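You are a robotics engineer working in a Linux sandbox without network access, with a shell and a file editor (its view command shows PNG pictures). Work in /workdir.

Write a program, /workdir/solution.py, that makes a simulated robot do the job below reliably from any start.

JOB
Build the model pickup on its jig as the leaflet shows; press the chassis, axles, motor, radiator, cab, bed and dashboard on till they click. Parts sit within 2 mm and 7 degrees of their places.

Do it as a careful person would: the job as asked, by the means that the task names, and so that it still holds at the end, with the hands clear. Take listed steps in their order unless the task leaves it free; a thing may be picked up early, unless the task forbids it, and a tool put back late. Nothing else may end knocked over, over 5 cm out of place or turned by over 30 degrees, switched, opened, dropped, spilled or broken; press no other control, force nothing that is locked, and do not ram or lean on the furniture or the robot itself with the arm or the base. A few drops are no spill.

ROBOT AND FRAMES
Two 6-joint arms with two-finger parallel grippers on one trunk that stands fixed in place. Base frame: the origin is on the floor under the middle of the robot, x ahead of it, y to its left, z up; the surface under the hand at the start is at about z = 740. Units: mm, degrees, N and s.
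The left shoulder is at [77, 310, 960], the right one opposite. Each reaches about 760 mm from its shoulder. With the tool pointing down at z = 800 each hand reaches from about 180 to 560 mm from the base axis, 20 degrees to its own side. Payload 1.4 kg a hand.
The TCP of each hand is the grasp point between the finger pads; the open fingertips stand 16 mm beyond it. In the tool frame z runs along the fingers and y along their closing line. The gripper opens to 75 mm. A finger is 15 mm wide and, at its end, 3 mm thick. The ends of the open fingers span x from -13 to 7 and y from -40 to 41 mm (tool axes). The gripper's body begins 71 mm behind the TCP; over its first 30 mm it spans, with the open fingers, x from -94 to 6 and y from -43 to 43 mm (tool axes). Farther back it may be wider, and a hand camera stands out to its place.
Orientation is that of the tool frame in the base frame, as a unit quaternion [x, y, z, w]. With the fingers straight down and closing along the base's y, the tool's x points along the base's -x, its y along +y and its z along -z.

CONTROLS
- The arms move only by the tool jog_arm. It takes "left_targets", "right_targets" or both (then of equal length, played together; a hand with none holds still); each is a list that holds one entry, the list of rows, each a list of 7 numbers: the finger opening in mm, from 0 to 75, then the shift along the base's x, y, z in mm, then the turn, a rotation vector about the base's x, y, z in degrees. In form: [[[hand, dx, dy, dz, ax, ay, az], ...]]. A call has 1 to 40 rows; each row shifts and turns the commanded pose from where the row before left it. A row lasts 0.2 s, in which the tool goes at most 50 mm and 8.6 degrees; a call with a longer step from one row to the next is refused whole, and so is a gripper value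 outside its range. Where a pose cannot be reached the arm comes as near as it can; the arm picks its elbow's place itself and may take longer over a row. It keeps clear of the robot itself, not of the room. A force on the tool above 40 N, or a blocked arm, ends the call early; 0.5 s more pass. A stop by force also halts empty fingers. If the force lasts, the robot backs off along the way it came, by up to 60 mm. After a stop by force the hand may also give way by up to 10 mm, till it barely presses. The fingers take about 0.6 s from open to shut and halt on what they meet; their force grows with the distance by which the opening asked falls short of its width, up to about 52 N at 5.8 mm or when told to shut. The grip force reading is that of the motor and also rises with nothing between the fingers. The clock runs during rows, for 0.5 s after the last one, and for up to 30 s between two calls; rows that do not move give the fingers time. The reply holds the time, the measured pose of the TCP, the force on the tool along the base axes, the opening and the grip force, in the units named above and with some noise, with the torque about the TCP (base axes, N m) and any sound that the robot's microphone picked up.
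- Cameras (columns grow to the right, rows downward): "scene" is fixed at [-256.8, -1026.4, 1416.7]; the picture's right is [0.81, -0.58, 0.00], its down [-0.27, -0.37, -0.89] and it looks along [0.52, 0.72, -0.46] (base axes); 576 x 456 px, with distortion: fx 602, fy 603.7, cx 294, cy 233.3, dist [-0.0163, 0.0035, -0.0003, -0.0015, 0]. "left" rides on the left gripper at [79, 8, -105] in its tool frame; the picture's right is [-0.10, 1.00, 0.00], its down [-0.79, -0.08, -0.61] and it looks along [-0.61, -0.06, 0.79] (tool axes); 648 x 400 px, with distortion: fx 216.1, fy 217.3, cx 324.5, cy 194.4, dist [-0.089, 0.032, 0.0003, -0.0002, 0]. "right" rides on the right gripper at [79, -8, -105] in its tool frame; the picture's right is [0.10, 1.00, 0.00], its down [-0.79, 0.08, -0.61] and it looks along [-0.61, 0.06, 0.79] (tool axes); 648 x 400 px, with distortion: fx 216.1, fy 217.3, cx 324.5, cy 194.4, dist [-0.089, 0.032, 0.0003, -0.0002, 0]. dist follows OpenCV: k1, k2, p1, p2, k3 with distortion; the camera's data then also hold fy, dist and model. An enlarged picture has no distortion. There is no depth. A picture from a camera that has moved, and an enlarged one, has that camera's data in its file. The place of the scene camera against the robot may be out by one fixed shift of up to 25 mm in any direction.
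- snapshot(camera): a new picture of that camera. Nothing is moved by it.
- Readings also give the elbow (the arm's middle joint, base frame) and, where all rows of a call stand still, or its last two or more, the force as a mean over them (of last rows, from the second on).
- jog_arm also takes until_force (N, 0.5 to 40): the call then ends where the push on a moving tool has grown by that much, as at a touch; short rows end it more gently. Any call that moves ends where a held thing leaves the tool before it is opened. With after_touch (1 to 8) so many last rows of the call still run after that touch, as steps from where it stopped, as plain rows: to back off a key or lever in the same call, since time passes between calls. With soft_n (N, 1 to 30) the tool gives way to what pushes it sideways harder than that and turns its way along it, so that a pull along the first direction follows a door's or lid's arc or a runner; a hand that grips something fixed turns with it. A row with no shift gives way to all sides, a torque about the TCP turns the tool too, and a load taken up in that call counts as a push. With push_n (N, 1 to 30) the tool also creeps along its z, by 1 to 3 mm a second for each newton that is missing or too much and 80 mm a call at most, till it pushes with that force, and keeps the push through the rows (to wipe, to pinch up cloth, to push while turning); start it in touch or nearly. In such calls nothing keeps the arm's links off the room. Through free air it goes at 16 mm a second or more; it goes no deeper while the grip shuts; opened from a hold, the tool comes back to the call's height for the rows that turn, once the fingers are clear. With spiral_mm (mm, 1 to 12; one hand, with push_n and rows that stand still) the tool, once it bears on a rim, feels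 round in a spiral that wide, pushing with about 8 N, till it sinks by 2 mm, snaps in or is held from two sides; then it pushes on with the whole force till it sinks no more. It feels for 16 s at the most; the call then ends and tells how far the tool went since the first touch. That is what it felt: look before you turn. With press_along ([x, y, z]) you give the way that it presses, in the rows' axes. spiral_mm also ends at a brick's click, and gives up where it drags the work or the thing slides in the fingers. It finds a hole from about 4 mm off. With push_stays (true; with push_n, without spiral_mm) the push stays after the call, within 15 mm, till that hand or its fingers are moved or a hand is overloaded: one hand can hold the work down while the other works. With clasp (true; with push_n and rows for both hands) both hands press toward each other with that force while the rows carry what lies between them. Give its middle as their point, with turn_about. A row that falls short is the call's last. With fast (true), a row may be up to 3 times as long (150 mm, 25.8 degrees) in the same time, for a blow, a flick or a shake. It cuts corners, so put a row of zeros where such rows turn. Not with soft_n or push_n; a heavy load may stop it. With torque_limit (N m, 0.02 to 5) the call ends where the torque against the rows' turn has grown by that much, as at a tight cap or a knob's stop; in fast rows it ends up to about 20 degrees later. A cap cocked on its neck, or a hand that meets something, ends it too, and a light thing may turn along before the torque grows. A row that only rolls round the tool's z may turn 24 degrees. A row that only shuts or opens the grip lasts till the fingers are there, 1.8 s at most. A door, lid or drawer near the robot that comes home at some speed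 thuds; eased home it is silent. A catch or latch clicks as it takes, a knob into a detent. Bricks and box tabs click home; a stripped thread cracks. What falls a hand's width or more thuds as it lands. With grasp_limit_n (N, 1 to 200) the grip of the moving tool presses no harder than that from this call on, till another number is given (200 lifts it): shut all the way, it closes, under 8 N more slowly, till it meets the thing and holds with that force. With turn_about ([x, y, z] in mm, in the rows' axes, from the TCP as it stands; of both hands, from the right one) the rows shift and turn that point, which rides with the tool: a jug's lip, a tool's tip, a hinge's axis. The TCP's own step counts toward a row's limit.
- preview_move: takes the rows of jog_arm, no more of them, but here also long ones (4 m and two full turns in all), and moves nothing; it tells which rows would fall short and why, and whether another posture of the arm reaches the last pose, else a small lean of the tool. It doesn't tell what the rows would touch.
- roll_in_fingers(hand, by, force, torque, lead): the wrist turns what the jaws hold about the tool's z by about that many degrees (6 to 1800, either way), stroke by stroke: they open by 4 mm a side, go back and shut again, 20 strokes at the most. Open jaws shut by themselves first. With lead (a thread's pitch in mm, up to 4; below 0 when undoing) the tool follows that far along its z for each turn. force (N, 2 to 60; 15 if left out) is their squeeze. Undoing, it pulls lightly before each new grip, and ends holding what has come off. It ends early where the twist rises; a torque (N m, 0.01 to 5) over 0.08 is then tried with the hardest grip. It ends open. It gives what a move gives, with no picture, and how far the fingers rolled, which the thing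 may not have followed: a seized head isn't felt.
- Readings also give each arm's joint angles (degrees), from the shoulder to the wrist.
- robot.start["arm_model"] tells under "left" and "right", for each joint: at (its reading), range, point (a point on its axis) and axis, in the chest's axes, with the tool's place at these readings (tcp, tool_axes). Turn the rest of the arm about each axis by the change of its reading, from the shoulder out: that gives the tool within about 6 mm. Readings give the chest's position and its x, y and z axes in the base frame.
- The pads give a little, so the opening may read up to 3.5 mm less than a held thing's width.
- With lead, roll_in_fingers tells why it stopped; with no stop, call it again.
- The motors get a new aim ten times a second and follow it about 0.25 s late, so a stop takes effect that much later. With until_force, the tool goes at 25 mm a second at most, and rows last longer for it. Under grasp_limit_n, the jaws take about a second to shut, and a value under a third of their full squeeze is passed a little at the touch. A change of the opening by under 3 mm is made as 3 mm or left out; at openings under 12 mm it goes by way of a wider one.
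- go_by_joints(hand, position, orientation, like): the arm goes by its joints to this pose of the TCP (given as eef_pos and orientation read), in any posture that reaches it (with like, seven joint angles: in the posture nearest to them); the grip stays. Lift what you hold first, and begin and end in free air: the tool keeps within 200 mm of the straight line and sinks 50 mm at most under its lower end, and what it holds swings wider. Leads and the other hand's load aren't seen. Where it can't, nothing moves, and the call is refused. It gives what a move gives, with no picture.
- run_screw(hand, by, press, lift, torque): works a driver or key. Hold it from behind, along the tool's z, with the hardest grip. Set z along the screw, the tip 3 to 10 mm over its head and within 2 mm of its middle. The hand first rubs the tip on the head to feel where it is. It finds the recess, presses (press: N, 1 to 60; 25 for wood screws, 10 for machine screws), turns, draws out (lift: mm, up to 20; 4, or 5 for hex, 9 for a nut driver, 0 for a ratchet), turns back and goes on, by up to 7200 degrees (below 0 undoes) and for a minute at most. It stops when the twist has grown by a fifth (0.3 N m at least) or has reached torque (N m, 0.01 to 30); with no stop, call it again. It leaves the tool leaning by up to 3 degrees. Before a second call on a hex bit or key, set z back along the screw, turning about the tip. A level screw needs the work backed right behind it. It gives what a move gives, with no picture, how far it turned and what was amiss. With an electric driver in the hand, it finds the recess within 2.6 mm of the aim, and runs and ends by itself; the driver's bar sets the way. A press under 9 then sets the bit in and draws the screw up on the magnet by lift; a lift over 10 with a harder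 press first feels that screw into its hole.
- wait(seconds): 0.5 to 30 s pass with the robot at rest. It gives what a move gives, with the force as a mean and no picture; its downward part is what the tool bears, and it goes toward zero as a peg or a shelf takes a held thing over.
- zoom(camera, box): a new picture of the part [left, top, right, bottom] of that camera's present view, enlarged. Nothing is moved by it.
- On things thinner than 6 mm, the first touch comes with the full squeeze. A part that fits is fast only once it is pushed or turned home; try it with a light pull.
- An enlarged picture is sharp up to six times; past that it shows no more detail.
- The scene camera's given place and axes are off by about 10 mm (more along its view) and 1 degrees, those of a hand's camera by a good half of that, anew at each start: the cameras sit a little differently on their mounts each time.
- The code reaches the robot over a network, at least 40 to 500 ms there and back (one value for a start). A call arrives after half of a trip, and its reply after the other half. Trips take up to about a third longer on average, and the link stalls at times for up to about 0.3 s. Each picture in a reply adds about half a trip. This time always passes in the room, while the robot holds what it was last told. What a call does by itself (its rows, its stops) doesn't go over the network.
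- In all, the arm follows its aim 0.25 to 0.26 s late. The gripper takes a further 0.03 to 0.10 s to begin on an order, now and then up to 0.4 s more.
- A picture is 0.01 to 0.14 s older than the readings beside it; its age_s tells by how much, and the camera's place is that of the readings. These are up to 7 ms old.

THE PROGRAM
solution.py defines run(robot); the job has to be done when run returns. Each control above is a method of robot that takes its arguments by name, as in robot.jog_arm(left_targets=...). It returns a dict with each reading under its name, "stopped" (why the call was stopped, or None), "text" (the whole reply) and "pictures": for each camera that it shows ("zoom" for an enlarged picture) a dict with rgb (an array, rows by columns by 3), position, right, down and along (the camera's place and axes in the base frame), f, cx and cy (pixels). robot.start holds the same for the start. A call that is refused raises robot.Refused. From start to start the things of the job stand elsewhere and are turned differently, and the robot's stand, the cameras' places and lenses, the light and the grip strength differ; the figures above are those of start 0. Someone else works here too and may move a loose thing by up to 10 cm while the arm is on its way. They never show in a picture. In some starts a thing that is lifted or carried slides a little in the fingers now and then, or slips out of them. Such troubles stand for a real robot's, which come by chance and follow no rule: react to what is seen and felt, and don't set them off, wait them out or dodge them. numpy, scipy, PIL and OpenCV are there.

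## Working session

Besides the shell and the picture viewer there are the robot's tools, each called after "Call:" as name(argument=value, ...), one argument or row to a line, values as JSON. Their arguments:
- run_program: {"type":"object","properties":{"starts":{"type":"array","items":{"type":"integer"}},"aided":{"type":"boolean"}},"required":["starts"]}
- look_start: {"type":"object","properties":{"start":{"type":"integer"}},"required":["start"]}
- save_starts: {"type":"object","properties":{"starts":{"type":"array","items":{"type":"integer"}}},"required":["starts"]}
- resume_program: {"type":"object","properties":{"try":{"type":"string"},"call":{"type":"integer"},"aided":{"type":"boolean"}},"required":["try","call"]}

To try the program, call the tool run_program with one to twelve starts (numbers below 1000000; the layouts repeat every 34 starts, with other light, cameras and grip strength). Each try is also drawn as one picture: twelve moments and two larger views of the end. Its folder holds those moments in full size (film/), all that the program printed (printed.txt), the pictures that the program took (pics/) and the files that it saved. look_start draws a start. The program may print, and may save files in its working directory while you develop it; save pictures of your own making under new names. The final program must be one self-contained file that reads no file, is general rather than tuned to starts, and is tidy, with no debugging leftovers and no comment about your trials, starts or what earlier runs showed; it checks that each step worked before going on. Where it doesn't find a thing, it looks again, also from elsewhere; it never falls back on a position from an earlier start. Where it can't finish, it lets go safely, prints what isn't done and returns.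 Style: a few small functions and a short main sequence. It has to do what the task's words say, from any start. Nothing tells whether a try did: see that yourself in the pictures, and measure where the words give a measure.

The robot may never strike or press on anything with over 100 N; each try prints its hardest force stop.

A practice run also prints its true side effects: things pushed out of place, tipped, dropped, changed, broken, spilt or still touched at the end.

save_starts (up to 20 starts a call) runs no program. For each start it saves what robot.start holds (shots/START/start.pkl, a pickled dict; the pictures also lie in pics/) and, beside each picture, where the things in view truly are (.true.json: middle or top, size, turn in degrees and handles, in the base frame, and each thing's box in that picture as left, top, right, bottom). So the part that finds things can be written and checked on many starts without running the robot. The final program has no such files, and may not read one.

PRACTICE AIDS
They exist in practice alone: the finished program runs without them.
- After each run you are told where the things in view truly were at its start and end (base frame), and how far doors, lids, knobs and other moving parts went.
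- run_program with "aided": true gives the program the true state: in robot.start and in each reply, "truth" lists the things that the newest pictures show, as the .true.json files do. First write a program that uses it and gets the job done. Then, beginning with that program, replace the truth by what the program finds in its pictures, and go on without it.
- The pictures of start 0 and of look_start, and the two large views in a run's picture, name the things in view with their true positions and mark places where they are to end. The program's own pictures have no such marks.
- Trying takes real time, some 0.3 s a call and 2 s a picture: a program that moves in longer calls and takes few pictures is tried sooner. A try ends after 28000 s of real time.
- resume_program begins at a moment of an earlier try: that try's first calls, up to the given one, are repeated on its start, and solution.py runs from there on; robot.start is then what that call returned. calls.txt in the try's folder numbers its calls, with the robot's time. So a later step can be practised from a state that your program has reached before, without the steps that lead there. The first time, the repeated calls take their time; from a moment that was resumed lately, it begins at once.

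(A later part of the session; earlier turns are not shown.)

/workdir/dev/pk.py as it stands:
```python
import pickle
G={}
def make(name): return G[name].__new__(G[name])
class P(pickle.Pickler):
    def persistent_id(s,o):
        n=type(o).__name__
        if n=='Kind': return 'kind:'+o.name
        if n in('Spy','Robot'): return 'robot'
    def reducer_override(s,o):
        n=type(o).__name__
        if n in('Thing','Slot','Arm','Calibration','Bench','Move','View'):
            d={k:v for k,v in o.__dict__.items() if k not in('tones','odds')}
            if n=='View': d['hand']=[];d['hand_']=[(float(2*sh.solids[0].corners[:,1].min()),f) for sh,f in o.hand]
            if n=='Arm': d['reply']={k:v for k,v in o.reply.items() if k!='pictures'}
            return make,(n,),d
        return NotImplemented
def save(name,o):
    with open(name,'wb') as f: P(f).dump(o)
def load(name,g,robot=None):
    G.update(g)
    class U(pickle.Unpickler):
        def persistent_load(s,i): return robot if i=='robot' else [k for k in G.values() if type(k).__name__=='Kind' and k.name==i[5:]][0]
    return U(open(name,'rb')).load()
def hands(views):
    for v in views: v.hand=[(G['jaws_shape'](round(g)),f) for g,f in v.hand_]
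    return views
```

```bash
cd /workdir && cat src/10_survey.py src/09b_tumbled.py
```

```text
# ---------------------------------------------------------------- taking stock

FIRST_LOOKS = [((310, 200, 970), 0, -5, 0), ((330, 330, 940), 50, -5, 0), ((300, 120, 930), -50, -5, 15),
               ((380, 200, 920), 0, 15, -20), ((350, 80, 900), 100, 0, 0)]
BENCH_LOW, BENCH_HIGH = np.array([-50, -460]), np.array([430, 440])


def find_leaflet(views):
    """The leaflet, which faces the robot, or None. Its foot tells little of how far to the side it stands."""
    space = Space(views, (100, -350), (500, 350))
    guesses = [guess for _, guess in space.guesses(LEAFLET, np.ones_like(space.seen), 30) if guess[0, 0] > 0.7][:2]
    found = [examine(LEAFLET, guess @ pose(shift * Y), views, ()) for guess in guesses for shift in range(-60, 61, 20)]
    return max((thing for thing in found if thing.quality > FAIR), key=lambda thing: thing.quality, default=None)


def get_bearings(bench):
    """From high up, lets each arm learn from the mat's grid where it is, and finds the leaflet, which stands
    in the arms' way. Gives the pictures."""
    for arm in bench.arms:
        arm.through([joints_for(arm.side, parked(arm))])
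        arm.anchor()
    for shift in ((0, 0, 0), (40, 30, 10), (-30, -40, 30), (-30, 60, 20)):
        views = []
        for arm in bench.arms:
            arm.forget()
            for place, yaw, lean, sideways in FIRST_LOOKS:
                tool = tool_down(np.add(place, shift) * (1, -arm.side, 1), yaw * arm.side, lean, sideways * arm.side)
                arm.through([joints_for(arm.side, tool)])
                views += [view for view in [arm.look()] if view.sure]
            arm.through([joints_for(arm.side, parked(arm))])
        right, left = (apply(arm.calibration.base, shoulder(arm.side)) - shoulder(arm.side) for arm in bench.arms)
        leaflet = all(len(arm.calibration.sights) > 2 for arm in bench.arms) and norm(right - left) < 15 and find_leaflet(views)
        if leaflet:
            bench.things.append(leaflet)
            return views
    raise Mishap("the mat and the leaflet are not to be seen")


def look_over(bench, low, high, looks, views):
    """Adds so many pictures of a part of the bench with each arm that it concerns, each with two enlargements."""
    spots = np.array([(x, y, 10.0) for x in np.linspace(low[0] + 50, high[0] - 50, 5) for y in np.linspace(low[1] + 60, high[1] - 60, 9)])
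    spots, views = spots[room_from(bench.all_of(LEAFLET), spots) > 0], list(views)
    for arm in bench.arms:
        own = spots[spots[:, 1] * arm.side < 50]
        tools = bench.vantages(arm, own[::len(own) // 12 + 1], 270) if len(own) else ()
        for _ in range(looks if len(tools) else 0):
            view = bench.go_and_look(arm, tools[room_below(hand_shape(OPEN).outline, tools) > 90], own, views)
            if view and view.sure:
                views += [view, *(arm.enlarge(view, view.size * [(left, 0), (left + 0.5, 0.5)]) for left in (0, 0.5))]
    return views


def find_clutter(views, things):
    """Points on whatever else stands on the table: no view sees the bare bench through it. It may overhang a little."""
    cells = np.moveaxis(np.mgrid[0:80:6, 0:500:4, -580:580:4], 0, -1)[..., [1, 2, 0]].astype(np.float32)
    solid = np.ones(cells.shape[:3], bool) & (room_from(things, cells[0].reshape(-1, 3)).reshape(cells.shape[1:3]) > 12)
    for view in (view.straightened() for view in views if view.dist.any()):
        bare = paint_odds(view, edges_in(view)[0] @ view.camera[:3, :3].T, paints=(), table=ANY_TABLE)[..., 0] * view.shown
        bare = cv2.erode(bare.astype(np.uint8), np.ones((5, 5)), borderValue=0)
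        solid &= sample(bare, view.pixels(cells).reshape(-1, cells.shape[2], 2)).reshape(solid.shape) < 190
    solid = ndimage.binary_opening(solid, np.ones((3, 3, 3)))
    solid = ndimage.binary_dilation(np.cumprod(solid, 0), np.ones((1, 3, 3)), 9, solid)
    return cells[solid & ~ndimage.binary_erosion(solid)].astype(float)


def take_stock(bench, views=()):
    """Looks over the whole bench and finds anew all things that are not yet built in."""
    views = look_over(bench, BENCH_LOW, BENCH_HIGH, 7, views)
    space = Space(views, BENCH_LOW, BENCH_HIGH)
    bench.things = [thing for thing in bench.things if not thing.loose]
    for kinds in ([JIG, RACK], PARTS):
        found, bench.suspects = find_things(space, views, bench.missing(kinds), bench.things)
        bench.things += found
    bench.clutter = find_clutter(views, bench.things)


def look_around(bench, place):
    """Looks for missing parts about the place where one of them was last."""
    low, high = np.maximum(place[:2] - 180, BENCH_LOW).round(), np.minimum(place[:2] + 180, BENCH_HIGH).round()
    views = look_over(bench, low, high, 4, ())
    space = Space(views, low, high)
    found, suspects = find_things(space, views, bench.missing(PARTS), bench.things)
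    bench.add(found)
    bench.suspects[:0] = suspects


# ---------------------------------------------------------------- finding a part that lies anyhow

EYE_WAYS = (spin(2, np.arange(90) * 137.5) @ spin(1, np.degrees(np.arccos(np.linspace(-0.99, 0.99, 90)))))[:, :3, 2]


@lru_cache(None)
def aspects(kind):
    """For each eye way, marks (x, y, z, paint) on a kind of part: 32 on its edges, 32 a step along those, 24 on its skin, 16 beside it."""
    shape, found = kind.shape, []
    for way in EYE_WAYS:
        eye = shape.middle + 400 * way
        edges, skin = shape.seen_edges(eye, 2), shape.skin[::5][~shape.hides(shape.skin[::5, :3], eye)]
        edges = spread_out(edges, edges[:, 3] * norm(np.cross(edges[:, 4:7], way), axis=1), 32)
        skin, across = spread_out(skin, (skin[:, 3:6] @ way).clip(0) ** 2, 24), 4 * unit(np.cross(edges[:, 4:7], way))
        beside = np.r_[edges[:, :3] + across, edges[:, :3] - across]
        beside = spread_out(beside, 1.001 - shape.hides(2 * beside - eye, eye), 16)
        paints = np.r_[np.zeros(64), skin[:, 7], np.full(16, main_paint(kind))]
        found.append(np.c_[np.r_[edges[:, :3], edges[:, :3] + edges[:, 4:7], skin[:, :3], beside], paints])
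    return np.array(found, np.float32)


class Sight:
    """The paints' odds in a view, and its edges in eight directions, smeared so that a rough pose meets them."""

    def __init__(self, view, middle):
        self.view = view = view.straightened()
        rays, strength, angle = edges_in(view)
        edges = np.maximum(1 - (np.sin(angle[..., None] - np.arange(8) * np.pi / 8) / 0.4) ** 2, 0) * strength[..., None]
        widths = 2 * np.rint(np.array([0.7, 1.8, 3.5]) * view.focal[0] / norm(view.camera[:3, 3] - middle)).astype(int) + 1
        edges = sum(cv2.dilate(edges, cv2.getStructuringElement(cv2.MORPH_ELLIPSE, (width, width))) for width in widths) / 3
        self.planes = np.dstack([paint_odds(view, rays @ view.camera[:3, :3].T) / 255, edges]).astype(np.float32)
        self.planes[view.shown == 0] = self.planes[[0, -1]] = self.planes[:, [0, -1]] = 0.2

    def at(self, pixels, planes):
        columns, rows = ((pixels[..., k] + 0.5).clip(0, self.view.size[k] - 1).astype(np.int32) for k in (0, 1))
        return self.planes.take((rows * self.view.size[0] + columns) * self.planes.shape[2] + planes.astype(np.int32))

    def scores(self, kind, frames):
        """How well a kind of part fits in these poses."""
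        eyes = apply(inv(frames), [self.view.camera[:3, 3]])[:, 0] - kind.shape.middle
        marks, lenses = aspects(kind)[(eyes @ EYE_WAYS.T).argmax(1)], (self.view.lens @ inv(self.view.camera)[:3] @ frames).astype(np.float32)
        pixels = marks[..., :3] @ np.swapaxes(lenses[..., :3], 1, 2) + lenses[:, None, :, 3]
        pixels = pixels[..., :2] / np.maximum(pixels[..., 2:], 1)
        dx, dy = np.moveaxis(pixels[:, 32:64] - pixels[:, :32], -1, 0)
        on_edges = self.at(pixels[:, :32], len(PAINTS) + 1 + np.rint(np.arctan2(dx, -dy) * 8 / np.pi) % 8)
        painted = self.at(pixels[:, 64:], marks[:, 64:, 3])
        return on_edges.mean(1) + 0.5 * (painted[:, :24].mean(1) - painted[:, 24:].mean(1))


def solid_cells(things, low, size):
    """Which cells of a cube are filled by the things or by the bench."""
    places = low + CELL * np.moveaxis(np.indices((size,) * 3), 0, -1)
    cells = places[..., 2] < ground(places) - 1.5
    for thing in things:
        inner = np.rint((thing.inner - low) / CELL).astype(int)
        cells[tuple(inner[((inner >= 0) & (inner < size)).all(1)].T)] = True
    return cells


def tumbled_guesses(kind, views, middle, others, guesses, reach=45):
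    """Likely poses of a part near a place, turned any way and at any height: tries that are drawn at random
    where the views show its paint are bettered step by step, and the worse half is dropped after each step."""
    rng, shape, sights = np.random.default_rng(0), kind.shape, [Sight(view, middle) for view in views]
    low, inner = middle - 120, Thing(kind, pose()).inner[::len(shape.skin) // 24]
    solid = solid_cells(others, low, 240 // CELL)

    def sunk(points):
        return solid[tuple(np.moveaxis(np.rint((points - low) / CELL).astype(int).clip(0, len(solid) - 1), -1, 0))]

    def scores(frames):
        return np.mean([sight.scores(kind, frames) for sight in sights], 0) - sunk(apply(frames, inner)).mean(1)

    places = rng.uniform(np.r_[middle[:2] - reach, -10], np.r_[middle[:2] + reach, 115], (100000, 3))
    odds = np.prod([sight.at(sight.view.pixels(places), np.array(main_paint(kind))) + 0.03 for sight in sights], 0)
    places = spread_out(places, odds * ~sunk(places), 16000)
    rests = np.array([rest for rest, _ in kind.rests])
    frames = spin(2, rng.uniform(0, 360, len(places))) @ rests[rng.integers(len(rests), size=len(places))]
    frames = moved(frames, np.c_[0 * places, rng.normal(size=places.shape) * rng.choice([150, 800], (len(places), 1)) / shape.radius ** 0.8])
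    frames = pose(places, frames[:, :3, :3]) @ pose(-inner[rng.integers(len(inner), size=len(places))])
    frames = np.r_[frames, guesses]
    best = np.concatenate([scores(some) for some in np.array_split(frames, 4)])
    for count, size in zip((512, 256, 128, 64, 32, 16), (5, 4, 3, 2, 1.4, 0.9)):
        order = np.argsort(-best)[:count]
        frames, best = frames[order], best[order]
        for _ in range(3):
            steps = rng.normal(size=(2048 // count + 4, count, 6)) * size * np.repeat([0.6, 70 / shape.radius], 3)
            tries = np.concatenate([[frames], stepped(shape, frames, steps)])
            worth = np.r_[[best], scores(tries[1:].reshape(-1, 4, 4)).reshape(-1, count)]
            frames, best = tries[worth.argmax(0), np.arange(count)], worth.max(0)
    return distinct(kind, frames[np.argsort(-best)])[:5]
```

```bash
cd /workdir && cat src/12_handling.py
```

```text
# ---------------------------------------------------------------- looking closely

def close_up(arm, view, shape, frame):
    """An enlarged picture of a shape, from where the view was just taken."""
    return arm.enlarge(view, view.pixels(apply(frame, shape.outline + 8 * unit(shape.outline - shape.middle))))


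def look_closely(bench, thing, count, known=()):
    """Wide and enlarged pictures of a thing from so many new sides, taken by the nearer arm if it can."""
    wide, close = [], []
    for arm in sorted(bench.arms, key=lambda arm: norm(apply(arm.calibration.base, shoulder(arm.side)) - thing.middle)):
        for distance in (140, 200):
            tools = bench.vantages(arm, [thing.middle], distance + thing.kind.shape.radius) if len(wide) < count else ()
            for _ in range(count - len(wide) if len(tools) else 0):
                view = bench.go_and_look(arm, tools, thing.samples, [*known, *wide], bench.around(thing))
                if view:
                    wide.append(view)
                    close.append(close_up(arm, view, thing.kind.shape, thing.pose))
    return wide, close


def likeliest(bench, thing, guesses, views, count):
    """The fits of a thing near the guesses, best first. Those that would float or lie inside of others come to nothing."""
    found, points = [examine(thing.kind, guess, views, bench.around(thing), count) for guess in guesses], bench.points(thing)
    for one in found:
        sunk = max((np.mean(other.kind.shape.depth(apply(inv(other.pose), one.inner[::5]), 1) < 0) for other in bench.beside(thing)), default=0)
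        one.quality -= (sunk > 0.1 or drop_of(one, points) > 6) + 0.04 * askew(one.kind, one.pose)
    return sorted(found, key=lambda one: -one.evidence)


def inspect(bench, thing, count=2):
    """Makes sure how a thing lies, also if it has shifted or tumbled; tells whether it is there."""
    kind = thing.kind
    for _ in range(3):
        (wide, close), middle, reach = look_closely(bench, thing, count), thing.middle[:2].round(), 50 + round(kind.shape.radius)
        space = Space(wide + close, middle - reach, middle + reach)
        wanted = space.unexplained(bench.beside(thing)) & (norm(space.places - middle, axis=-1) < 40)
        guesses = [thing.pose] + [guess for _, guess in space.guesses(kind, wanted, 3)]
        guesses += [stepped(kind.shape, guess, np.r_[0, 0, 0, 180 * Z]) for guess in guesses if kind is not WHEEL]
        found = likeliest(bench, thing, guesses, wide + close, count)
        if wide and kind.grips and (found[0].quality < GOOD or any(move.part.kind is kind for move in bench.failed_moves[-1:])):
            wide, close = (some + more for some, more in zip((wide, close), look_closely(bench, thing, 2, wide)))
            guesses = distinct(kind, [one.pose for one in found])[:4]
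            guesses += tumbled_guesses(kind, wide, thing.middle, bench.beside(thing), guesses)
            found = likeliest(bench, thing, guesses, wide + close, 4)
        if found[0].quality < FAIR:
            return False
        shift, thing.pose, thing.quality = norm(found[0].middle - thing.middle), found[0].pose, found[0].quality
        if shift < 8:
            return True
    return False


def check_suspects(bench, kind):
    """While a part of a kind is missing, looks closely at the best suspects."""
    for suspect in [suspect for suspect in bench.suspects if suspect.kind is kind][:3]:
        if kind in bench.missing(PARTS):
            bench.suspects.remove(suspect)
            bench.add([suspect] if inspect(bench, suspect) else [])


def locate(bench, kind, near):
    """The thing of a kind, not yet built in, that lies nearest to a place. It has just been seen closely."""
    surveyed = False
    for _ in range(4):
        check_suspects(bench, kind)
        things = [thing for thing in bench.all_of(kind) if not thing.built_in]
        if things:
            thing = min(things, key=lambda thing: norm(thing.middle - near))
            if inspect(bench, thing, 2 if thing.loose else 4):
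                return thing
            bench.things.remove(thing)
            look_around(bench, thing.middle)
        elif not surveyed:
            take_stock(bench)
            surveyed = True
    raise Mishap(f"no {kind.name} is to be seen")


def in_axes(frame, *sigmas):
    """A doubt given along a frame's axes, in those of the world."""
    axes = np.kron(np.eye(2), frame[:3, :3])
    return axes @ doubt(*sigmas) @ axes.T


def fit_here(bench, arm, view, thing, spread):
    """Fits a thing to an enlargement of the view just taken; gives its pose and the share of its edges found."""
    close = close_up(arm, view, thing.kind.shape, thing.pose)
    return fit(thing.kind.shape, thing.pose, [close], spread, bench.around(thing))[::2]


def see_load(bench, arm, view, sigmas, slip):
    """Finds the load in the fingers, with doubts along the tool's axes. Its pose there is taken over if it
    has changed by more than the slip, in mm or in two degrees."""
    load, shape = arm.load, arm.load.kind.shape
    load.pose = arm.tool @ arm.held
    views = [close_up(arm, view, shape, load.pose)]
    frame, _, support = fit(shape, load.pose, views, in_axes(arm.tool, *sigmas), bench.around(load))
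    if support < 0.5:
        wider, _, wider_support = fit(shape, load.pose, views, in_axes(arm.tool, 4, 0.5, 4, 1, 10, 1), bench.around(load))
        frame, support = (wider, wider_support) if wider_support > support + 0.08 else (frame, support)
    if support < POOR:
        raise Mishap("it has shifted in the fingers")
    step = step_to(load.pose @ pose(shape.middle), frame @ pose(shape.middle))
    if max(norm(step[:3]), norm(step[3:]) / 2) > slip:
        arm.hold(load, inv(arm.tool) @ frame)


def fit_truck(bench, guess, views, reach):
    """Fits the jig with all that is on it, flat on the mat; gives its pose and the share of its edges found."""
    truck = bench.truck
    group = Group([(thing.kind.shape, inv(truck[0].pose) @ thing.pose) for thing in truck])
    return fit(group, guess, views, doubt(reach, reach, 0.05, 0.02, 0.02, reach / 2), bench.around(*truck))[::2]


def see_truck(bench, arm, view, slot):
    """Makes sure that the jig still stands where it stood, or follows it if it has slid a little.
    The chassis hides too much of the bare jig for that."""
    if slot.kind is CHASSIS:
        return
    close = arm.enlarge(view, view.pixels(apply(slot.place, 60 * np.array([X, Y, -X, -Y]))))
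    frame, support = fit_truck(bench, slot.jig.pose, [close], 2)
    if support < POOR:
        bench.truck_lost = True
        raise Mishap("the jig has moved")
    trust = 0 if np.isnan(support) else 1 if norm(step_to(slot.place, frame @ slot.on_jig)[:3]) > 1 else 0.5
    bench.move_truck(moved(slot.jig.pose, trust * step_to(slot.jig.pose, frame)))


def find_truck(bench):
    """Finds the jig anew, with the parts on it."""
    jig = bench.truck[0]
    low, high = jig.middle[:2].round() - 220, jig.middle[:2].round() + 220
    views = look_over(bench, low, high, 3, ())
    space = Space(views, low, high)
    guesses = [jig.pose] + [guess @ flip for _, guess in space.guesses(JIG, space.seen, 3) for flip in TWO_WAYS]
    fits = [fit_truck(bench, guess, best_views(views, Thing(JIG, guess).samples, 4), 4) for guess in guesses]
    frame, support = max(fits, key=lambda found: np.nan_to_num(found[1]))
    if not support > FAIR:
        raise Mishap("the jig is not to be seen")
    bench.move_truck(frame)
    bench.move_truck(fit_truck(bench, jig.pose, look_closely(bench, jig, 4)[1], 1)[0])
    bench.truck_lost = False


# ---------------------------------------------------------------- handling parts

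SLIDING = 1.5, 0.2, 1.5, 0.3, 3, 0.3


def let_go(arm, opening):
    """Opens the fingers and draws them back."""
    if arm.held_up:
        arm.straight(arm.tool)
    if arm.load:
        arm.release()
    arm.grip(opening)
    arm.straight(arm.tool @ pose(-STAND_OFF * Z), stride=10)


def grasp(bench, move):
    """Shuts the fingers on a part."""
    arm, part = move.arm, move.part
    part.pose = move.source
    arm.grip(move.openings[0])
    bench.travel(arm, part.pose @ move.grip @ pose(-STAND_OFF * Z))
    frame, support = fit_here(bench, arm, arm.look(), part, doubt(1, 1, 0.3, 0.5, 0.5, 1))
    if support < POOR or norm(frame[:3, 3] - part.pose[:3, 3]) > 3:
        raise Mishap("it is no longer where it was")
    part.pose, tool = frame, frame @ move.grip
    try:
        for short, across, along in ((STAND_OFF - 7, 2, 3), (6, 2, 3), (0, 1, 1.2)):
            if not arm.creep(tool @ pose(-short * Z), -tool[:3, 2], across, along):
                raise Mishap("the fingers met something")
        arm.grip(0)
        if abs(arm.gap - move.width + 1) > 3:
            raise Mishap("the fingers did not close on it as they should")
        arm.hold(part, moved(pose(), step_to(pose(), inv(arm.tool) @ tool) * (1, 0, 1, 0, 1, 0)) @ inv(move.grip))
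        see_load(bench, arm, arm.look(), (0.4, 0.8, 0.4, 0.7, 0.7, 1), 0)
    except Mishap:
        let_go(arm, move.openings[0])
        raise


def pick(bench, move):
    """Takes a part up."""
    grasp(bench, move)
    move.arm.straight(moved(move.arm.tool, LIFT * move.way))
    if move.arm.held_up:
        let_go(move.arm, move.openings[0])
        raise Mishap("it does not come free")


def set_down(bench, arm, tool, opening):
    """Leaves the load on the mat, with the tool in about a pose."""
    part = arm.load
    bench.travel(arm, moved(tool, LIFT * Z))
    try:
        see_load(bench, arm, arm.look(), SLIDING, 1.5)
    except Mishap:
        tool = moved(tool, 5 * Z)
    else:
        tool = moved(tool, -min(room_below(part.kind.shape.outline, tool @ arm.held), room_below(hand_shape(opening).outline, tool) - 1) * Z)
    arm.straight(moved(tool, 5 * Z), stride=8, rest=2)
    if not arm.creep(tool, Z, 2, 1.2) and arm.tool[2, 3] > tool[2, 3] + 8:
        arm.straight(moved(arm.tool, LIFT * Z))
        raise Mishap("something is in the way of setting it down")
    arm.straight(moved(arm.tool, -2 * Z))
    let_go(arm, opening)
    part.pose = settled(part.kind, part.pose)


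class Push:
    """A push against a slot's way, from the tool's present pose. It is to bring a point that rides with the tool to a goal."""

    def __init__(self, arm, slot, rider, goal):
        self.arm, self.slot, self.rider, self.goal = arm, slot, rider, goal
        self.lead, self.clicks, self.force, self.stopped = arm.lead, arm.clicks, 0, False
        self.end = moved(arm.tool, -self.height * slot.way)

    @property
    def off(self):
        return apply(self.arm.tool, self.rider) - self.goal

    @property
    def height(self):
        """How far there is to go; the readings tell less by what the links bend."""
        return self.off @ self.slot.way + FLEX * self.force

    def steer(self, shift):
        """Shifts the line along which it aims."""
        self.end = moved(self.end, shift - self.slot.way * (shift @ self.slot.way))

    def aim(self, height, force=0, stride=8, sway=0):
        """Aims so that the tool, held up at a height, pushes with a force. It may sway round a circle meanwhile."""
        circle = self.slot.around(np.arange(9) * 60) * np.c_[[0.5, 1, 1, 1, 1, 1, 1, 0.5, 0]] if sway else np.zeros((1, 3))
        postures = self.arm.joints(moved(self.end, (height - FLEX * force) * self.slot.way + sway * circle)) + self.lead
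        self.stopped = not self.arm.through([self.arm.pushing(q, -force * self.slot.way, self.goal) for q in postures], stride=stride)
        self.force = 0 if self.stopped else force
        self.slot.clicked |= self.slot.clicks and self.arm.clicks > self.clicks

    def seek(self, tips):
        """Rubs a part over the tips of its pegs, steering it toward them; tells whether it slid on."""
        force = self.slot.forces[0]
        self.aim(tips - 1.5, stride=2)
        self.aim(tips - 1.5, force, stride=4)
        for sway in (3, 4) if self.slot.from_above else (2.5, 3, 3.5, 4, 4.5):
            if tips - 2.7 < self.height < tips + 3:
                self.steer(-0.8 * self.off)
                self.aim(tips - 1.5, force, 6, sway)
        return self.height <= tips - 2.7

    def press(self, sway=0):
        """Pushes harder step by step, till the part clicks or has gone as far as it can."""
        for force in self.slot.forces[1:]:
            if not self.slot.clicked and not self.stopped and norm(self.arm.force) < 35 and self.height > -3:
                self.aim(min(self.height, 3), force, sway=sway)

    def ease(self, back):
        """Takes the push off, aiming so far back from where the part is."""
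        self.aim(self.height + back, stride=15)

    def follow(self):
        """Shifts its line to that on which the part has come to run."""
        self.steer(apply(self.arm.tool, self.rider) - apply(self.end, self.rider))


def proud(slot, frame):
    """How far a part in a pose stands out of a slot; not a number if it is not on its pegs at all."""
    step = min(step_to(slot.place @ slot.kind.turns, frame), key=lambda step: norm(step[3:]))
    height, tilt = step[:3] @ slot.way, norm(np.cross(step[3:], slot.way) if slot.kind is WHEEL else step[3:])
    return height if height < slot.depth - 2 and norm(np.cross(step[:3], slot.way)) < 2.5 and tilt < 10 else np.nan


def seen_proud(bench, arm, view, slot, part, if_hidden):
    """The same for the part that should be in a slot, as seen in the view just taken."""
    part.pose = slot.place
    frame, support = fit_here(bench, arm, view, part, doubt(*(0.6 + 2 * abs(slot.way)), 1.5, 1.5, 1.5))
    return if_hidden if np.isnan(support) else proud(slot, frame) if support > FAIR else np.nan


def push_home(bench, push):
    """Pushes the load down its pegs; tells whether it is heard or seen to be on them."""
    arm, slot = push.arm, push.slot
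    for sway in (0, 3, 4):
        push.press(sway)
        felt = push.height
        push.ease(4 if slot.clicks else 1 if slot.from_above else -3)
        height = 0 if slot.clicked else seen_proud(bench, arm, arm.look(), slot, arm.load, 0) if felt < slot.depth - 2 else np.nan
        if slot.clicks or not height > 1:
            break
        push.follow()
    return np.isfinite(height)


def push_on(bench, arm, slot, target):
    """The same from just before its pegs."""
    push = Push(arm, slot, arm.held[:3, 3], target[:3, 3])
    if push.seek(slot.depth):
        return push_home(bench, push)
    push.ease(4 if slot.from_above else 1)
    return slot.clicked


def enter(bench, arm, slot, target):
    """Brings the load from before its slot onto the pegs, or else back again; tells whether it is on."""
    def tool_at(height):
        return moved(target, height * slot.way) @ inv(arm.held)

    arm.through([arm.exact_joints(tool_at(height)) for height in (LIFT + 3, LIFT - 5)], stride=4)
    arm.creep(tool_at(LIFT - 8), slot.way, 1, 2)
    arm.look()
    if arm.creep(tool_at(slot.depth + 2), slot.way, 0.55, 2) and push_on(bench, arm, slot, target):
        return True
    arm.straight(tool_at(LIFT), stride=8)
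    return False


def mount(bench, slot, move):
    """Puts the load into its slot."""
    arm, turned = move.arm, inv(slot.place) @ move.target
    bench.travel(arm, moved(move.target, LIFT * slot.way) @ inv(arm.held))
    for k, offset in enumerate(np.c_[[0, 0, 1, 1, 1.5, 1.5, 2, 2]] * slot.around(np.arange(8) * 140)):
        view = arm.look()
        see_load(bench, arm, view, SLIDING, 0 if k else 1.5)
        see_truck(bench, arm, view, slot)
        slid = step_to(pose(), arm.held @ move.grip)
        if norm(slid[:3]) > 5 or norm(slid[3:]) > 10:
            raise Mishap("it has slid in the fingers")
        if enter(bench, arm, slot, moved(slot.place @ turned, offset)):
            let_go(arm, move.openings[1])
            slot.part = move.part
            return
    bench.truck_lost = True
    raise Mishap("it does not go onto its pegs")


def press_home(bench, slot):
    """Presses the part in a slot with the shut fingertips."""
    arm, tool = plan_press(bench, slot)
    if abs(arm.tool[2, 3] - tool[2, 3]) < 60:
        bench.travel(arm, moved(arm.tool, 30 * Z))
    arm.opening = 0
    bench.travel(arm, moved(tool, 25 * slot.way))
    arm.look()
    arm.straight(moved(tool, 12 * slot.way), stride=8)
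    arm.creep(moved(tool, 7 * slot.way), slot.way, 1.5, 2)
    spot = apply(slot.place, slot.spot)
    push = Push(arm, slot, apply(inv(tool), spot), spot)
    push.aim(-1, stride=3)
    push.press()
    push.ease(4)
    arm.straight(moved(tool, 25 * slot.way), stride=10)


def push_in(bench, slot):
    """Takes hold of a wheel that stands proud, and pushes it along its axle."""
    move = plan_push_in(bench, slot)
    grasp(bench, move)
    push_home(bench, Push(move.arm, slot, move.arm.held[:3, 3], slot.place[:3, 3]))
    let_go(move.arm, move.openings[0])


def height_in(bench, slot):
    """How far the part in a slot stands proud. If it is out of the slot, it counts as loose again."""
    part = slot.part
    part.pose = slot.place
    arm = min(bench.arms, key=lambda arm: norm(arm.tool[:3, 3] - part.middle))
    if norm(arm.tool[:3, 3] - part.middle) < 120:
        view = arm.look()
        see_truck(bench, arm, view, slot)
        height = seen_proud(bench, arm, view, slot, part, np.nan)
        if abs(height) < 1.3:
            return height
    if not inspect(bench, part, 3) or np.isnan(proud(slot, part.pose)):
        slot.part, part.built_in = None, False
        raise Mishap("it is not in its place")
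    return proud(slot, part.pose)


# ---------------------------------------------------------------- the job

def put_back(bench, move):
    """Leaves the load of a failed move on the mat; if there is no way there, on whatever lies below it."""
    arm = move.arm
    try:
        set_down(bench, arm, plan_put_back(bench, move), move.openings[0])
    except Mishap:
        if arm.load:
            arm.load.pose = arm.tool @ arm.held
            arm.straight(moved(arm.tool, -drop_of(arm.load, bench.points(arm.load)) * Z), stride=5)
            let_go(arm, move.openings[0])


def carry(bench, move, slot=None):
    """Makes a move, into the slot if one is given. If it fails, the part is put back, or expected below where it was lost."""
    try:
        pick(bench, move)
        if slot:
            mount(bench, slot, move)
        else:
            set_down(bench, move.arm, move.target @ move.grip, move.openings[1])
            ups = (settled(move.part.kind, move.target) @ move.part.kind.turns)[:, 2, :3]
            if not inspect(bench, move.part) or (ups @ move.part.pose[2, :3]).max() < 0.9:
                raise Mishap("it has not stayed as it was set down")
    except Mishap:
        bench.failed_moves.append(move)
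        if move.arm.load:
            put_back(bench, move)
        move.part.pose = moved(move.part.pose, -drop_of(move.part, bench.points(move.part)) * Z)
        raise


def set_aside(bench, part):
    """Moves a loose part to a free spot; tells whether there was a way to."""
    move = inspect(bench, part) and plan_aside(bench, part)
    if move:
        carry(bench, move)
    return bool(move)


def nudge(bench, part):
    """Slides a part that cannot be gripped where it lies, with the shut fingertips."""
    arm, tool, stroke = plan_nudge(bench, part)
    arm.grip(0)
    bench.travel(arm, tool @ pose(-STAND_OFF * Z))
    arm.look()
    arm.straight(tool @ pose(-8 * Z), stride=8)
    if arm.creep(tool, -tool[:3, 2], 2, 1.5):
        arm.straight(moved(tool, stroke), stride=4)
        part.pose = moved(part.pose, 0.8 * stroke)
        arm.straight(moved(tool, 0.8 * stroke), stride=5)
    let_go(arm, 0)


def clear_site(bench):
    """Sets aside the parts that the truck would shut in before it is their turn."""
    for part in [thing for thing in bench.things if thing.loose]:
        earlier = bench.model[:[slot.kind for slot in bench.slots].index(part.kind)]
        if room_from(earlier, apply(part.pose, part.kind.shape.outline)).min() < 18:
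            attempt(set_aside, bench, part, [])


def make_room(bench, part, slot):
    """Sets aside a loose part that stands in the way of another, or of its slot; or else nudges that one into the open."""
    def distance(other):
        return min(room_from([other], thing.samples).min() for thing in (part, Thing(part.kind, slot.place)))

    near = sorted((other for other in bench.things if other.loose and other is not part and distance(other) < 130), key=distance)
    needed = next((near[:k + 1] for k in range(len(near)) if plan(bench, part, slot, near[:k + 1])), [])
    if not any(set_aside(bench, other) for other in reversed(needed)):
        if plan_aside(bench, part):
            raise Mishap("the fingers find no way to put it in")
        nudge(bench, part)


def is_home(bench, slot):
    """Whether the part in a slot is home. One that should click counts as home without that only after three presses."""
    height = 0 if slot.clicked else height_in(bench, slot)
    home = slot.clicked or height < min(1.3 + 0.3 * slot.presses, 2) and slot.presses >= 3 * slot.clicks
    slot.part.pose, slot.part.built_in, slot.seen_proud = moved(slot.place, (0 if home else height) * slot.way), home, not home
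    return home


def advance(bench, slot):
    """Does the next thing that it takes to fill a slot; tells whether its part is home."""
    if bench.truck_lost:
        find_truck(bench)
    elif slot.part is None:
        part = locate(bench, slot.kind, slot.place[:3, 3])
        move = plan(bench, part, slot)
        if move:
            carry(bench, move, slot if move.last else None)
        else:
            make_room(bench, part, slot)
    elif not slot.seen_proud:
        return is_home(bench, slot)
    elif slot.presses < 4:
        slot.seen_proud, slot.presses = False, slot.presses + 1
        (press_home if slot.from_above else push_in)(bench, slot)
    else:
        slot.part, slot.seen_proud, slot.presses = None, False, 0
    return False


def attempt(step, bench, subject, mishaps):
    """Takes a step with a part or a slot; a mishap is told of and added to the list."""
    try:
        return step(bench, subject)
    except Mishap as mishap:
        print(f"{subject.kind.name}: {mishap}")
        mishaps.append(str(mishap))


def fill(bench, slot):
    """Gets a part home in a slot, coping with what goes wrong unless it does so again and again; tells whether it is home."""
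    mishaps = []
    return any(attempt(advance, bench, slot, mishaps) for _ in range(25) if max(map(mishaps.count, mishaps), default=0) < 4)


def review(bench):
    """Looks at all the parts again and mends what has come loose, till nothing has; gives the slots that are amiss."""
    for rounds_left in (3, 2, 1, 0):
        amiss = [slot for slot in bench.slots if not (slot.part and attempt(is_home, bench, slot, []))]
        if not amiss or not rounds_left or not all(fill(bench, slot) for slot in amiss):
            return amiss


def build(bench):
    """Builds the pickup; gives the slots that are not filled."""
    take_stock(bench, get_bearings(bench))
    jig = locate(bench, JIG, 0)
    jig.pose = settled(JIG, jig.pose)
    bench.slots = leaflet_steps(jig)
    clear_site(bench)
    for k, slot in enumerate(bench.slots):
        if not fill(bench, slot):
            return bench.slots[k:]
    return review(bench)


def run(robot):
    bench = Bench([Arm(robot, "right"), Arm(robot, "left")])
    try:
        undone = ", ".join(slot.kind.name for slot in build(bench))
        print(f"Not built in: {undone}." if undone else "The pickup is built.")
        for arm in bench.arms:
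            bench.park(arm)
    except (Mishap, robot.Refused) as mishap:
        print(f"The pickup is not built: {mishap}.")
```

```bash
cd /workdir && cat dev/h.py && ls dev/ && ls runs/051_start70/*.pkl | head -40
```

```text
import sys,time,json,traceback,os
sys.path.insert(0,'/workdir/dev')
import pk
np.set_printoptions(precision=1,suppress=True,linewidth=250)
ARG=json.load(open('/workdir/dev/arg.json'));ARG.update(ARG.get(os.getcwd().split('start')[-1],{}))
def LOG(*a):
    with open('log.txt','a') as f: print(*a,file=f)
def odd(r): return [l for l in r['text'].splitlines() if not l.startswith(('left_','right_','clock','chest','left joints','right joints','stops so far'))]
class Spy:
    def __init__(s,robot): s.r=robot;s.start=robot.start;s.Refused=robot.Refused;s.n=0;s.clock=0
    def __getattr__(s,k):
        f=getattr(s.r,k)
        def g(*a,**kw):
            s.n+=1
            try: r=f(*a,**kw)
            except s.Refused as e: LOG('  !! refused',s.n,k,str(e)[:200]);raise
            s.clock=r.get('clock',s.clock)
            o=[l for l in odd(r) if k not in('snapshot','zoom') or 'heard' in l]
            if o and o!=['heard: snap']: LOG('  !!',s.n,k,sys._getframe(4).f_code.co_name,' | '.join(o)[:330])
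            return r
        return g
def overlay(view,things,gamma=0.75,col=(0,255,0)):
    im=(255*(view.rgb[...,::-1]/255)**gamma).astype(np.uint8).copy()
    for k,(shape,frame) in enumerate(things):
        e=shape.seen_edges(apply(inv(frame),view.camera[:3,3]));P=apply(frame,e[:,:3])
        ok=in_sight(view,P,[t for j,t in enumerate(things) if j!=k]);T=e[:,4:7]@frame[:3,:3].T*e[:,3:4]*0.22
        for a,b in zip(view.pixels(P-T)[ok],view.pixels(P+T)[ok]):
            cv2.line(im,tuple((a*16).round().astype(int).tolist()),tuple((b*16).round().astype(int).tolist()),col,1,cv2.LINE_AA,4)
    return np.ascontiguousarray(im[::-1,::-1])
SHOTS=[0]
def show(tag,views,things,text='',keep=None):
    os.makedirs('o',exist_ok=True);name='%03d_%s'%(SHOTS[0],tag.replace(' ','_'));SHOTS[0]+=1
    for k,view in enumerate(views):
        im=overlay(view,things)
        for c,w in(((0,0,0),3),((0,255,255),1)): cv2.putText(im,name+' '+text,(3,14),0,.5,c,w)
        cv2.imwrite('o/%s_%d.jpg'%(name,k),im)
    pk.save('o/'+name+'.pkl',(views,[f for _,f in things],keep));return SHOTS[0]-1
def kind_of(shape): return ([k for k in [JIG,RACK,LEAFLET]+PARTS if k.shape is shape]+[JIG])[0]
def describe(T): return '%d/%d'%(round(np.degrees(np.arctan2(-T[1,0],-T[0,0]))),round(np.degrees(np.arccos(-T[2,2].clip(-1,1)))))
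def wrap(name,owner=None):
    def deco(f):
        old=getattr(owner,name) if owner else globals()[name]
        def new(*a,**k): return f(old,*a,**k)
        setattr(owner,name,new) if owner else globals().__setitem__(name,new)
    return deco
LAST={}
def caller(skip=('new','_','fit_here','seen_proud','fit_truck','<genexpr>','<listcomp>')):
    f=sys._getframe(1)
    while f.f_code.co_name in skip: f=f.f_back
    return f.f_code.co_name
@wrap('fit')
def _(old,shape,guess,views,spread,around=()):
    r=old(shape,guess,views,spread,around);who=caller()
    if who=='see_load' and spread[:3,:3].trace()>30 and not (r[2]>LAST['q']+.08 and LAST['q']<.55): return r
    LAST['q']=r[2]
    if who!='examine':
        d=step_to(guess@pose(shape.middle),r[0]@pose(shape.middle));t='q%.2f %s'%(r[2],d.round(1))+(' at slot %s'%step_to(LAST['slot'].place,r[0]@LAST['slot'].on_jig)[:2] if who=='see_truck' else '')
        n=show(who+'_'+kind_of(shape).name,views,[(shape,r[0])],t,(guess,spread,[(kind_of(s),f) for s,f in around]));LOG('    fit',n,who,t,'' if views[0].sure else 'UNSURE')
    return r
@wrap('look_closely')
def _(old,b,t,n,known=()):
    w,c=old(b,t,n,known);W,C=LAST['close'] if known else([],[]);LAST['close']=W+w,C+c;return w,c
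@wrap('likeliest')
def _(old,b,t,g,v,n):
    r=old(b,t,g,v,n)
    if r[0].quality<GOOD or n>2: LOG('    likeliest',n,' | '.join('q%.2f (%d,%d,%d) up%.2f'%(o.quality,*o.middle,o.pose[2,2]) for o in r[:4]))
    return r
@wrap('look_over')
def _(old,*a): LAST['over']=old(*a);return LAST['over']
@wrap('inspect')
def _(old,bench,part,*a):
    was=part.pose;t=time.time();r=old(bench,part,*a);V=sum(LAST['close'],[])
    n=show('inspect_'+part.kind.name,V[len(V)//2:],[(part.kind.shape,part.pose)],'q%.2f'%part.quality,(V,[part]+[t for t in bench.things if t is not part],0,was))
    LOG('  inspect',n,part.kind.name,r,'q%.2f'%part.quality,part.middle,'up%.2f'%part.pose[2,2],'ASKEW'*bool(askew(part.kind,part.pose)),step_to(was,part.pose).round(1),'%d views %.0fs'%(len(V)//2,time.time()-t),'' if all(v.sure for v in V) else 'UNSURE');return r
def stock(old,bench,*a):
    t=time.time();was=list(bench.things);old(bench,*a);SHOTS[0]+=1;pk.save('stock%03d.pkl'%SHOTS[0],(LAST.pop('over'),bench,was))
    LOG('  stock',SHOTS[0],old.__name__,'%.0fs'%(time.time()-t),'missing',[k.name for k in bench.missing(PARTS)],'clutter',len(bench.clutter),'; '.join('%s q%d (%d,%d)%s'%(t.kind.name,100*t.quality,*t.middle[:2],'' if t.pose[2,2]>.99 else ' up%.2f'%t.pose[2,2]) for t in bench.things if t not in was),'suspects',' '.join('%s q%d (%d,%d)'%(t.kind.name,100*t.quality,*t.middle[:2]) for t in bench.suspects if t.kind in bench.missing(PARTS)))
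wrap('take_stock')(stock);wrap('look_around')(stock)
@wrap('find_leaflet')
def _(old,views):
    t=old(views);pk.save('bearings.pkl',views);LOG('  bearings',len(views),'views; leaflet',t and (t.pose[:3,3],turn_of(t.pose),round(t.quality,2)));return t
@wrap('plan')
def _(old,bench,part,*a):
    t=time.time();m=old(bench,part,*a)
    LOG('  plan',part.kind.name,'NONE' if m is None else '%s w%.1f o%s %s>%s %s m%.0f,%.0f'%(m.arm.name,m.width,[round(o-m.width) for o in m.openings],describe(m.source@m.grip),describe(m.target@m.grip),'last' if m.last else 'regrip %s'%m.target[:2,3],m.arm.margin(m.source@m.grip),m.arm.margin(m.target@m.grip)),'%.1fs'%(time.time()-t));return m
@wrap('plan_aside')
def _(old,bench,part):
    m=old(bench,part);LOG('  aside',part.kind.name,'NONE' if m is None else '%s w%.1f %s>%s %s'%(m.arm.name,m.width,describe(m.source@m.grip),describe(m.target@m.grip),m.target[:2,3]));return m
@wrap('plan_nudge')
def _(old,bench,part):
    t=time.time();a,T,s=old(bench,part);LOG('  NUDGE',part.kind.name,a.name,describe(T),T[:3,2],T[:3,3],s,'%.0fs'%(time.time()-t));return a,T,s
@wrap('set_aside')
def _(old,b,part):
    LAST['b']=b
    try: return old(b,part)
    except Mishap as e: LOG('  MISHAP aside',b.arms[0].robot.n,e);raise
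@wrap('creep',Arm)
def _(old,a,goal,way,*tol):
    n=a.robot.n;r=old(a,goal,way,*tol);LOG('    creep',caller(),a.robot.n-n,step_to(goal,a.tool)[:3],r)
    if not r or a.robot.n-n>5: LOG('\n'.join(RING[-2-(a.robot.n-n):]))
    return r
@wrap('aim',Push)
def _(old,p,depth,force=0,*a,**k):
    old(p,depth,force,*a,**k);LAST.setdefault('push',[]).append('F%d:%.1f/%.0f%s(%.1f,%.1f)'%(force,p.height,p.arm.force@p.slot.way,'*'*p.slot.clicked,*np.delete(p.off,abs(p.slot.way).argmax())))
    if ARG.get('peek') and p.arm.load: peek(p.arm,p.slot)
def peek(a,slot,L=None):
    v=a.look();b=LAST['b'];L=L or a.load;L.pose=a.tool@a.held if a.load else L.pose;c=a.enlarge(v,v.pixels(apply(slot.place,40*np.array([X,Y,-X,-Y]))))
    n=show('peek',[c],[(L.kind.shape,L.pose)]+[(t.kind.shape,t.pose) for t in b.truck],str(step_to(slot.place,L.pose)[:3]));LOG('      peek',n,step_to(slot.place,L.pose)[:3],'lead',a.lead.round(2))
@wrap('ease',Push)
def _(old,p,back):
    if ARG.get('peek2') and p.arm.load: peek(p.arm,p.slot)
    old(p,back);LOG('    push',caller(),p.arm.robot.n,' '.join(LAST.pop('push')),'eased %.1f'%(p.off@p.slot.way))
    if ARG.get('peek2') and p.arm.load: peek(p.arm,p.slot);LAST['peek']=p.arm.load
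@wrap('grip',Arm)
def _(old,a,o):
    old(a,o)
    if LAST.get('peek'): peek(a,LAST['slot'],LAST.pop('peek'))
@wrap('pick')
def _(old,b,m): old(b,m);LOG('    picked',m.arm.robot.n,'gap',m.arm.gap,'held',step_to(pose(),m.arm.held@m.grip))
@wrap('advance')
def _(old,b,slot):
    LAST['slot']=slot;LAST['b']=b;a=b.arms[0];pk.save('s%04d.pkl'%a.robot.n,(b,LAST['slots'],a.robot.n,SHOTS[0]))
    try: return old(b,slot)
    except Mishap as e:
        if 'met' in str(e): LOG('\n'.join(LAST.get('ring',[])))
        LOG('  MISHAP',a.robot.n,e,[f.name for f in traceback.extract_tb(e.__traceback__) if f.name not in('_','new')][1:]);LAST['bad']=LAST.get('bad',0)+1
        if LAST['bad']>ARG.get('bad',5): LOG('GIVE UP');raise SystemExit
        raise
@wrap('fill')
def _(old,b,slot):
    a=b.arms[0];k=LAST['slots'].index(slot)
    if k>ARG.get('last',99): raise Mishap('dev stop')
    if not slot.clicked: LOG('STEP',k,slot.kind.name,'call',a.robot.n,'clock %.0f real %.0f'%(a.robot.clock,time.time()-LAST['t']))
    return old(b,slot)
@wrap('review')
def _(old,b): LOG('REVIEW call',b.arms[0].robot.n);pk.save('review.pkl',(b,LAST['slots'],b.arms[0].robot.n,SHOTS[0]));r=old(b);LOG('REVIEWED',[s.kind.name for s in r]);return r
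@wrap('is_home')
def _(old,b,slot): LAST['slot']=slot;r=old(b,slot);r or LOG('  not home',slot.kind.name);return r
@wrap('plan_press')
def _(old,b,slot):
    t=time.time();a,T=old(b,slot);LOG('  PRESS',slot.kind.name,a.name,describe(T),T[:3,2],'%.0fs'%(time.time()-t));return a,T
@wrap('plan_push_in')
def _(old,b,slot):
    t=time.time();m=old(b,slot);LOG('  PUSH IN',m.arm.name,describe(m.source@m.grip),m.openings,'%.0fs'%(time.time()-t));return m
@wrap('leaflet_steps')
def _(old,jig): LAST['slots']=old(jig);LOG('jig',jig.pose[:3,3],turn_of(jig.pose));return LAST['slots']
@wrap('run')
def _(old,robot):
    robot=Spy(robot);LAST['t']=time.time()
    if not ARG.get('state'): old(robot)
    else:
        b,slots,robot.n,SHOTS[0]=pk.load('/workdir/runs/'+ARG['state'],globals(),robot);LAST['slots']=b.slots=slots;b.suspects=getattr(b,'suspects',[])
        exec(ARG.get('do',''),globals(),dict(b=b,slots=slots))
        try: print(all(fill(b,s) for s in slots if not s.part or s is [t for t in slots if t.part][-1]) and ARG.get('final') and [s.kind.name for s in review(b)])
        except Mishap as e: print(e)
    import resource;LOG('END call',robot.n,'clock %.0f real %.0f cpu %.0f MB %.0f'%(robot.clock,time.time()-LAST['t'],time.process_time(),resource.getrusage(0).ru_maxrss/1024))
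RING=[]
@wrap('play',Arm)
def _(old,a,aims):
    t=a.robot.clock;r=old(a,aims);RING.append('      %d %s rows %d dt %.1f aim %s lead %s off %s F %s'%(a.robot.n,caller(('new','_','through','straight')),len(aims),a.robot.clock-t,joints_for(a.side,a.aim).round(1),np.array2string(a.lead,precision=2),step_to(a.aim,a.reading)[:3],a.force));del RING[:-9]
    if a.held_up: LAST['ring']=RING[-3:]
    return r
@wrap('straight',Arm)
def _(old,a,goal,*x,**k):
    way=unit(step_to(a.tool,goal)[:3]);old(a,goal,*x,**k);d=step_to(goal,a.tool)[:3];o=step_to(a.aim,a.reading)[:3]
    LOG('      straight',caller(),'across %.1f along %.1f (plain %.1f %.1f)'%(norm(np.cross(d,way)),d@way,norm(np.cross(o,way)),o@way))
__pycache__
a.txt
an1.py
an2.py
an3.py
arg.json
at.py
b.txt
b1.py
b2.py
b3.py
base.py
cal2.py
cal3.py
cal4.py
calclose.py
calfit.py
cam.py
clut.py
common.py
det.py
det2.py
eased.py
ed.py
edge.py
fitall.py
flip.py
fr.py
fr2.py
fr3.py
fr4.py
fw.py
gr.py
grid.py
h.py
hand.py
hand2.py
insp.py
inv.py
inv0.png
inv10.png
inv15.png
inv18.png
inv3.png
inv4.png
inv5.png
inv6.png
inv7.png
inv8.png
leaf.py
map.py
names.py
near.py
nudge.py
ov.py
pall.py
parts.txt
pk.py
pl.py
plan.out
plan.py
plan2.py
plan3.py
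pose_axle.pkl
pose_bed.pkl
pose_bumper.pkl
pose_cab.pkl
pose_chassis.pkl
pose_dashboard.pkl
pose_jig.pkl
pose_motor.pkl
pose_rack.pkl
pose_radiator.pkl
pose_roll_bar.pkl
pose_seat.pkl
pose_tank.pkl
pose_wheel.pkl
pose_windshield.pkl
poses.pkl
probe.py
probe2.py
pw.py
rect.py
seatfit.py
sets.py
shelf.py
show.py
st.py
sum.sh
tum.py
tune.py
v.py
w.py
w0.png
w4.png
w7.png
w8.png
ways.py
wh.py
why.py
wp.py
x1.py
x10.py
x11.py
x12.py
x13.py
x14.py
x2.py
x3.py
x4.py
x5.py
x6.py
x7.py
x8.py
x9.py
runs/051_start70/bearings.pkl
runs/051_start70/review.pkl
runs/051_start70/s0201.pkl
runs/051_start70/s0245.pkl
runs/051_start70/s0301.pkl
runs/051_start70/s0354.pkl
runs/051_start70/s0414.pkl
runs/051_start70/s0467.pkl
runs/051_start70/s0472.pkl
runs/051_start70/s0529.pkl
runs/051_start70/s0534.pkl
runs/051_start70/s0587.pkl
runs/051_start70/s0590.pkl
runs/051_start70/s0691.pkl
runs/051_start70/s0694.pkl
runs/051_start70/s0766.pkl
runs/051_start70/s0811.pkl
runs/051_start70/s0881.pkl
runs/051_start70/s0929.pkl
runs/051_start70/s1004.pkl
runs/051_start70/s1057.pkl
runs/051_start70/s1103.pkl
runs/051_start70/s1106.pkl
runs/051_start70/s1154.pkl
runs/051_start70/s1192.pkl
runs/051_start70/s1195.pkl
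runs/051_start70/s1260.pkl
runs/051_start70/s1302.pkl
runs/051_start70/s1305.pkl
runs/051_start70/s1363.pkl
runs/051_start70/s1412.pkl
runs/051_start70/s1415.pkl
runs/051_start70/s1600.pkl
runs/051_start70/s1669.pkl
runs/051_start70/s1729.pkl
runs/051_start70/s1732.pkl
runs/051_start70/s1918.pkl
runs/051_start70/s1921.pkl
runs/051_start70/s2590.pkl
runs/051_start70/s2747.pkl
```

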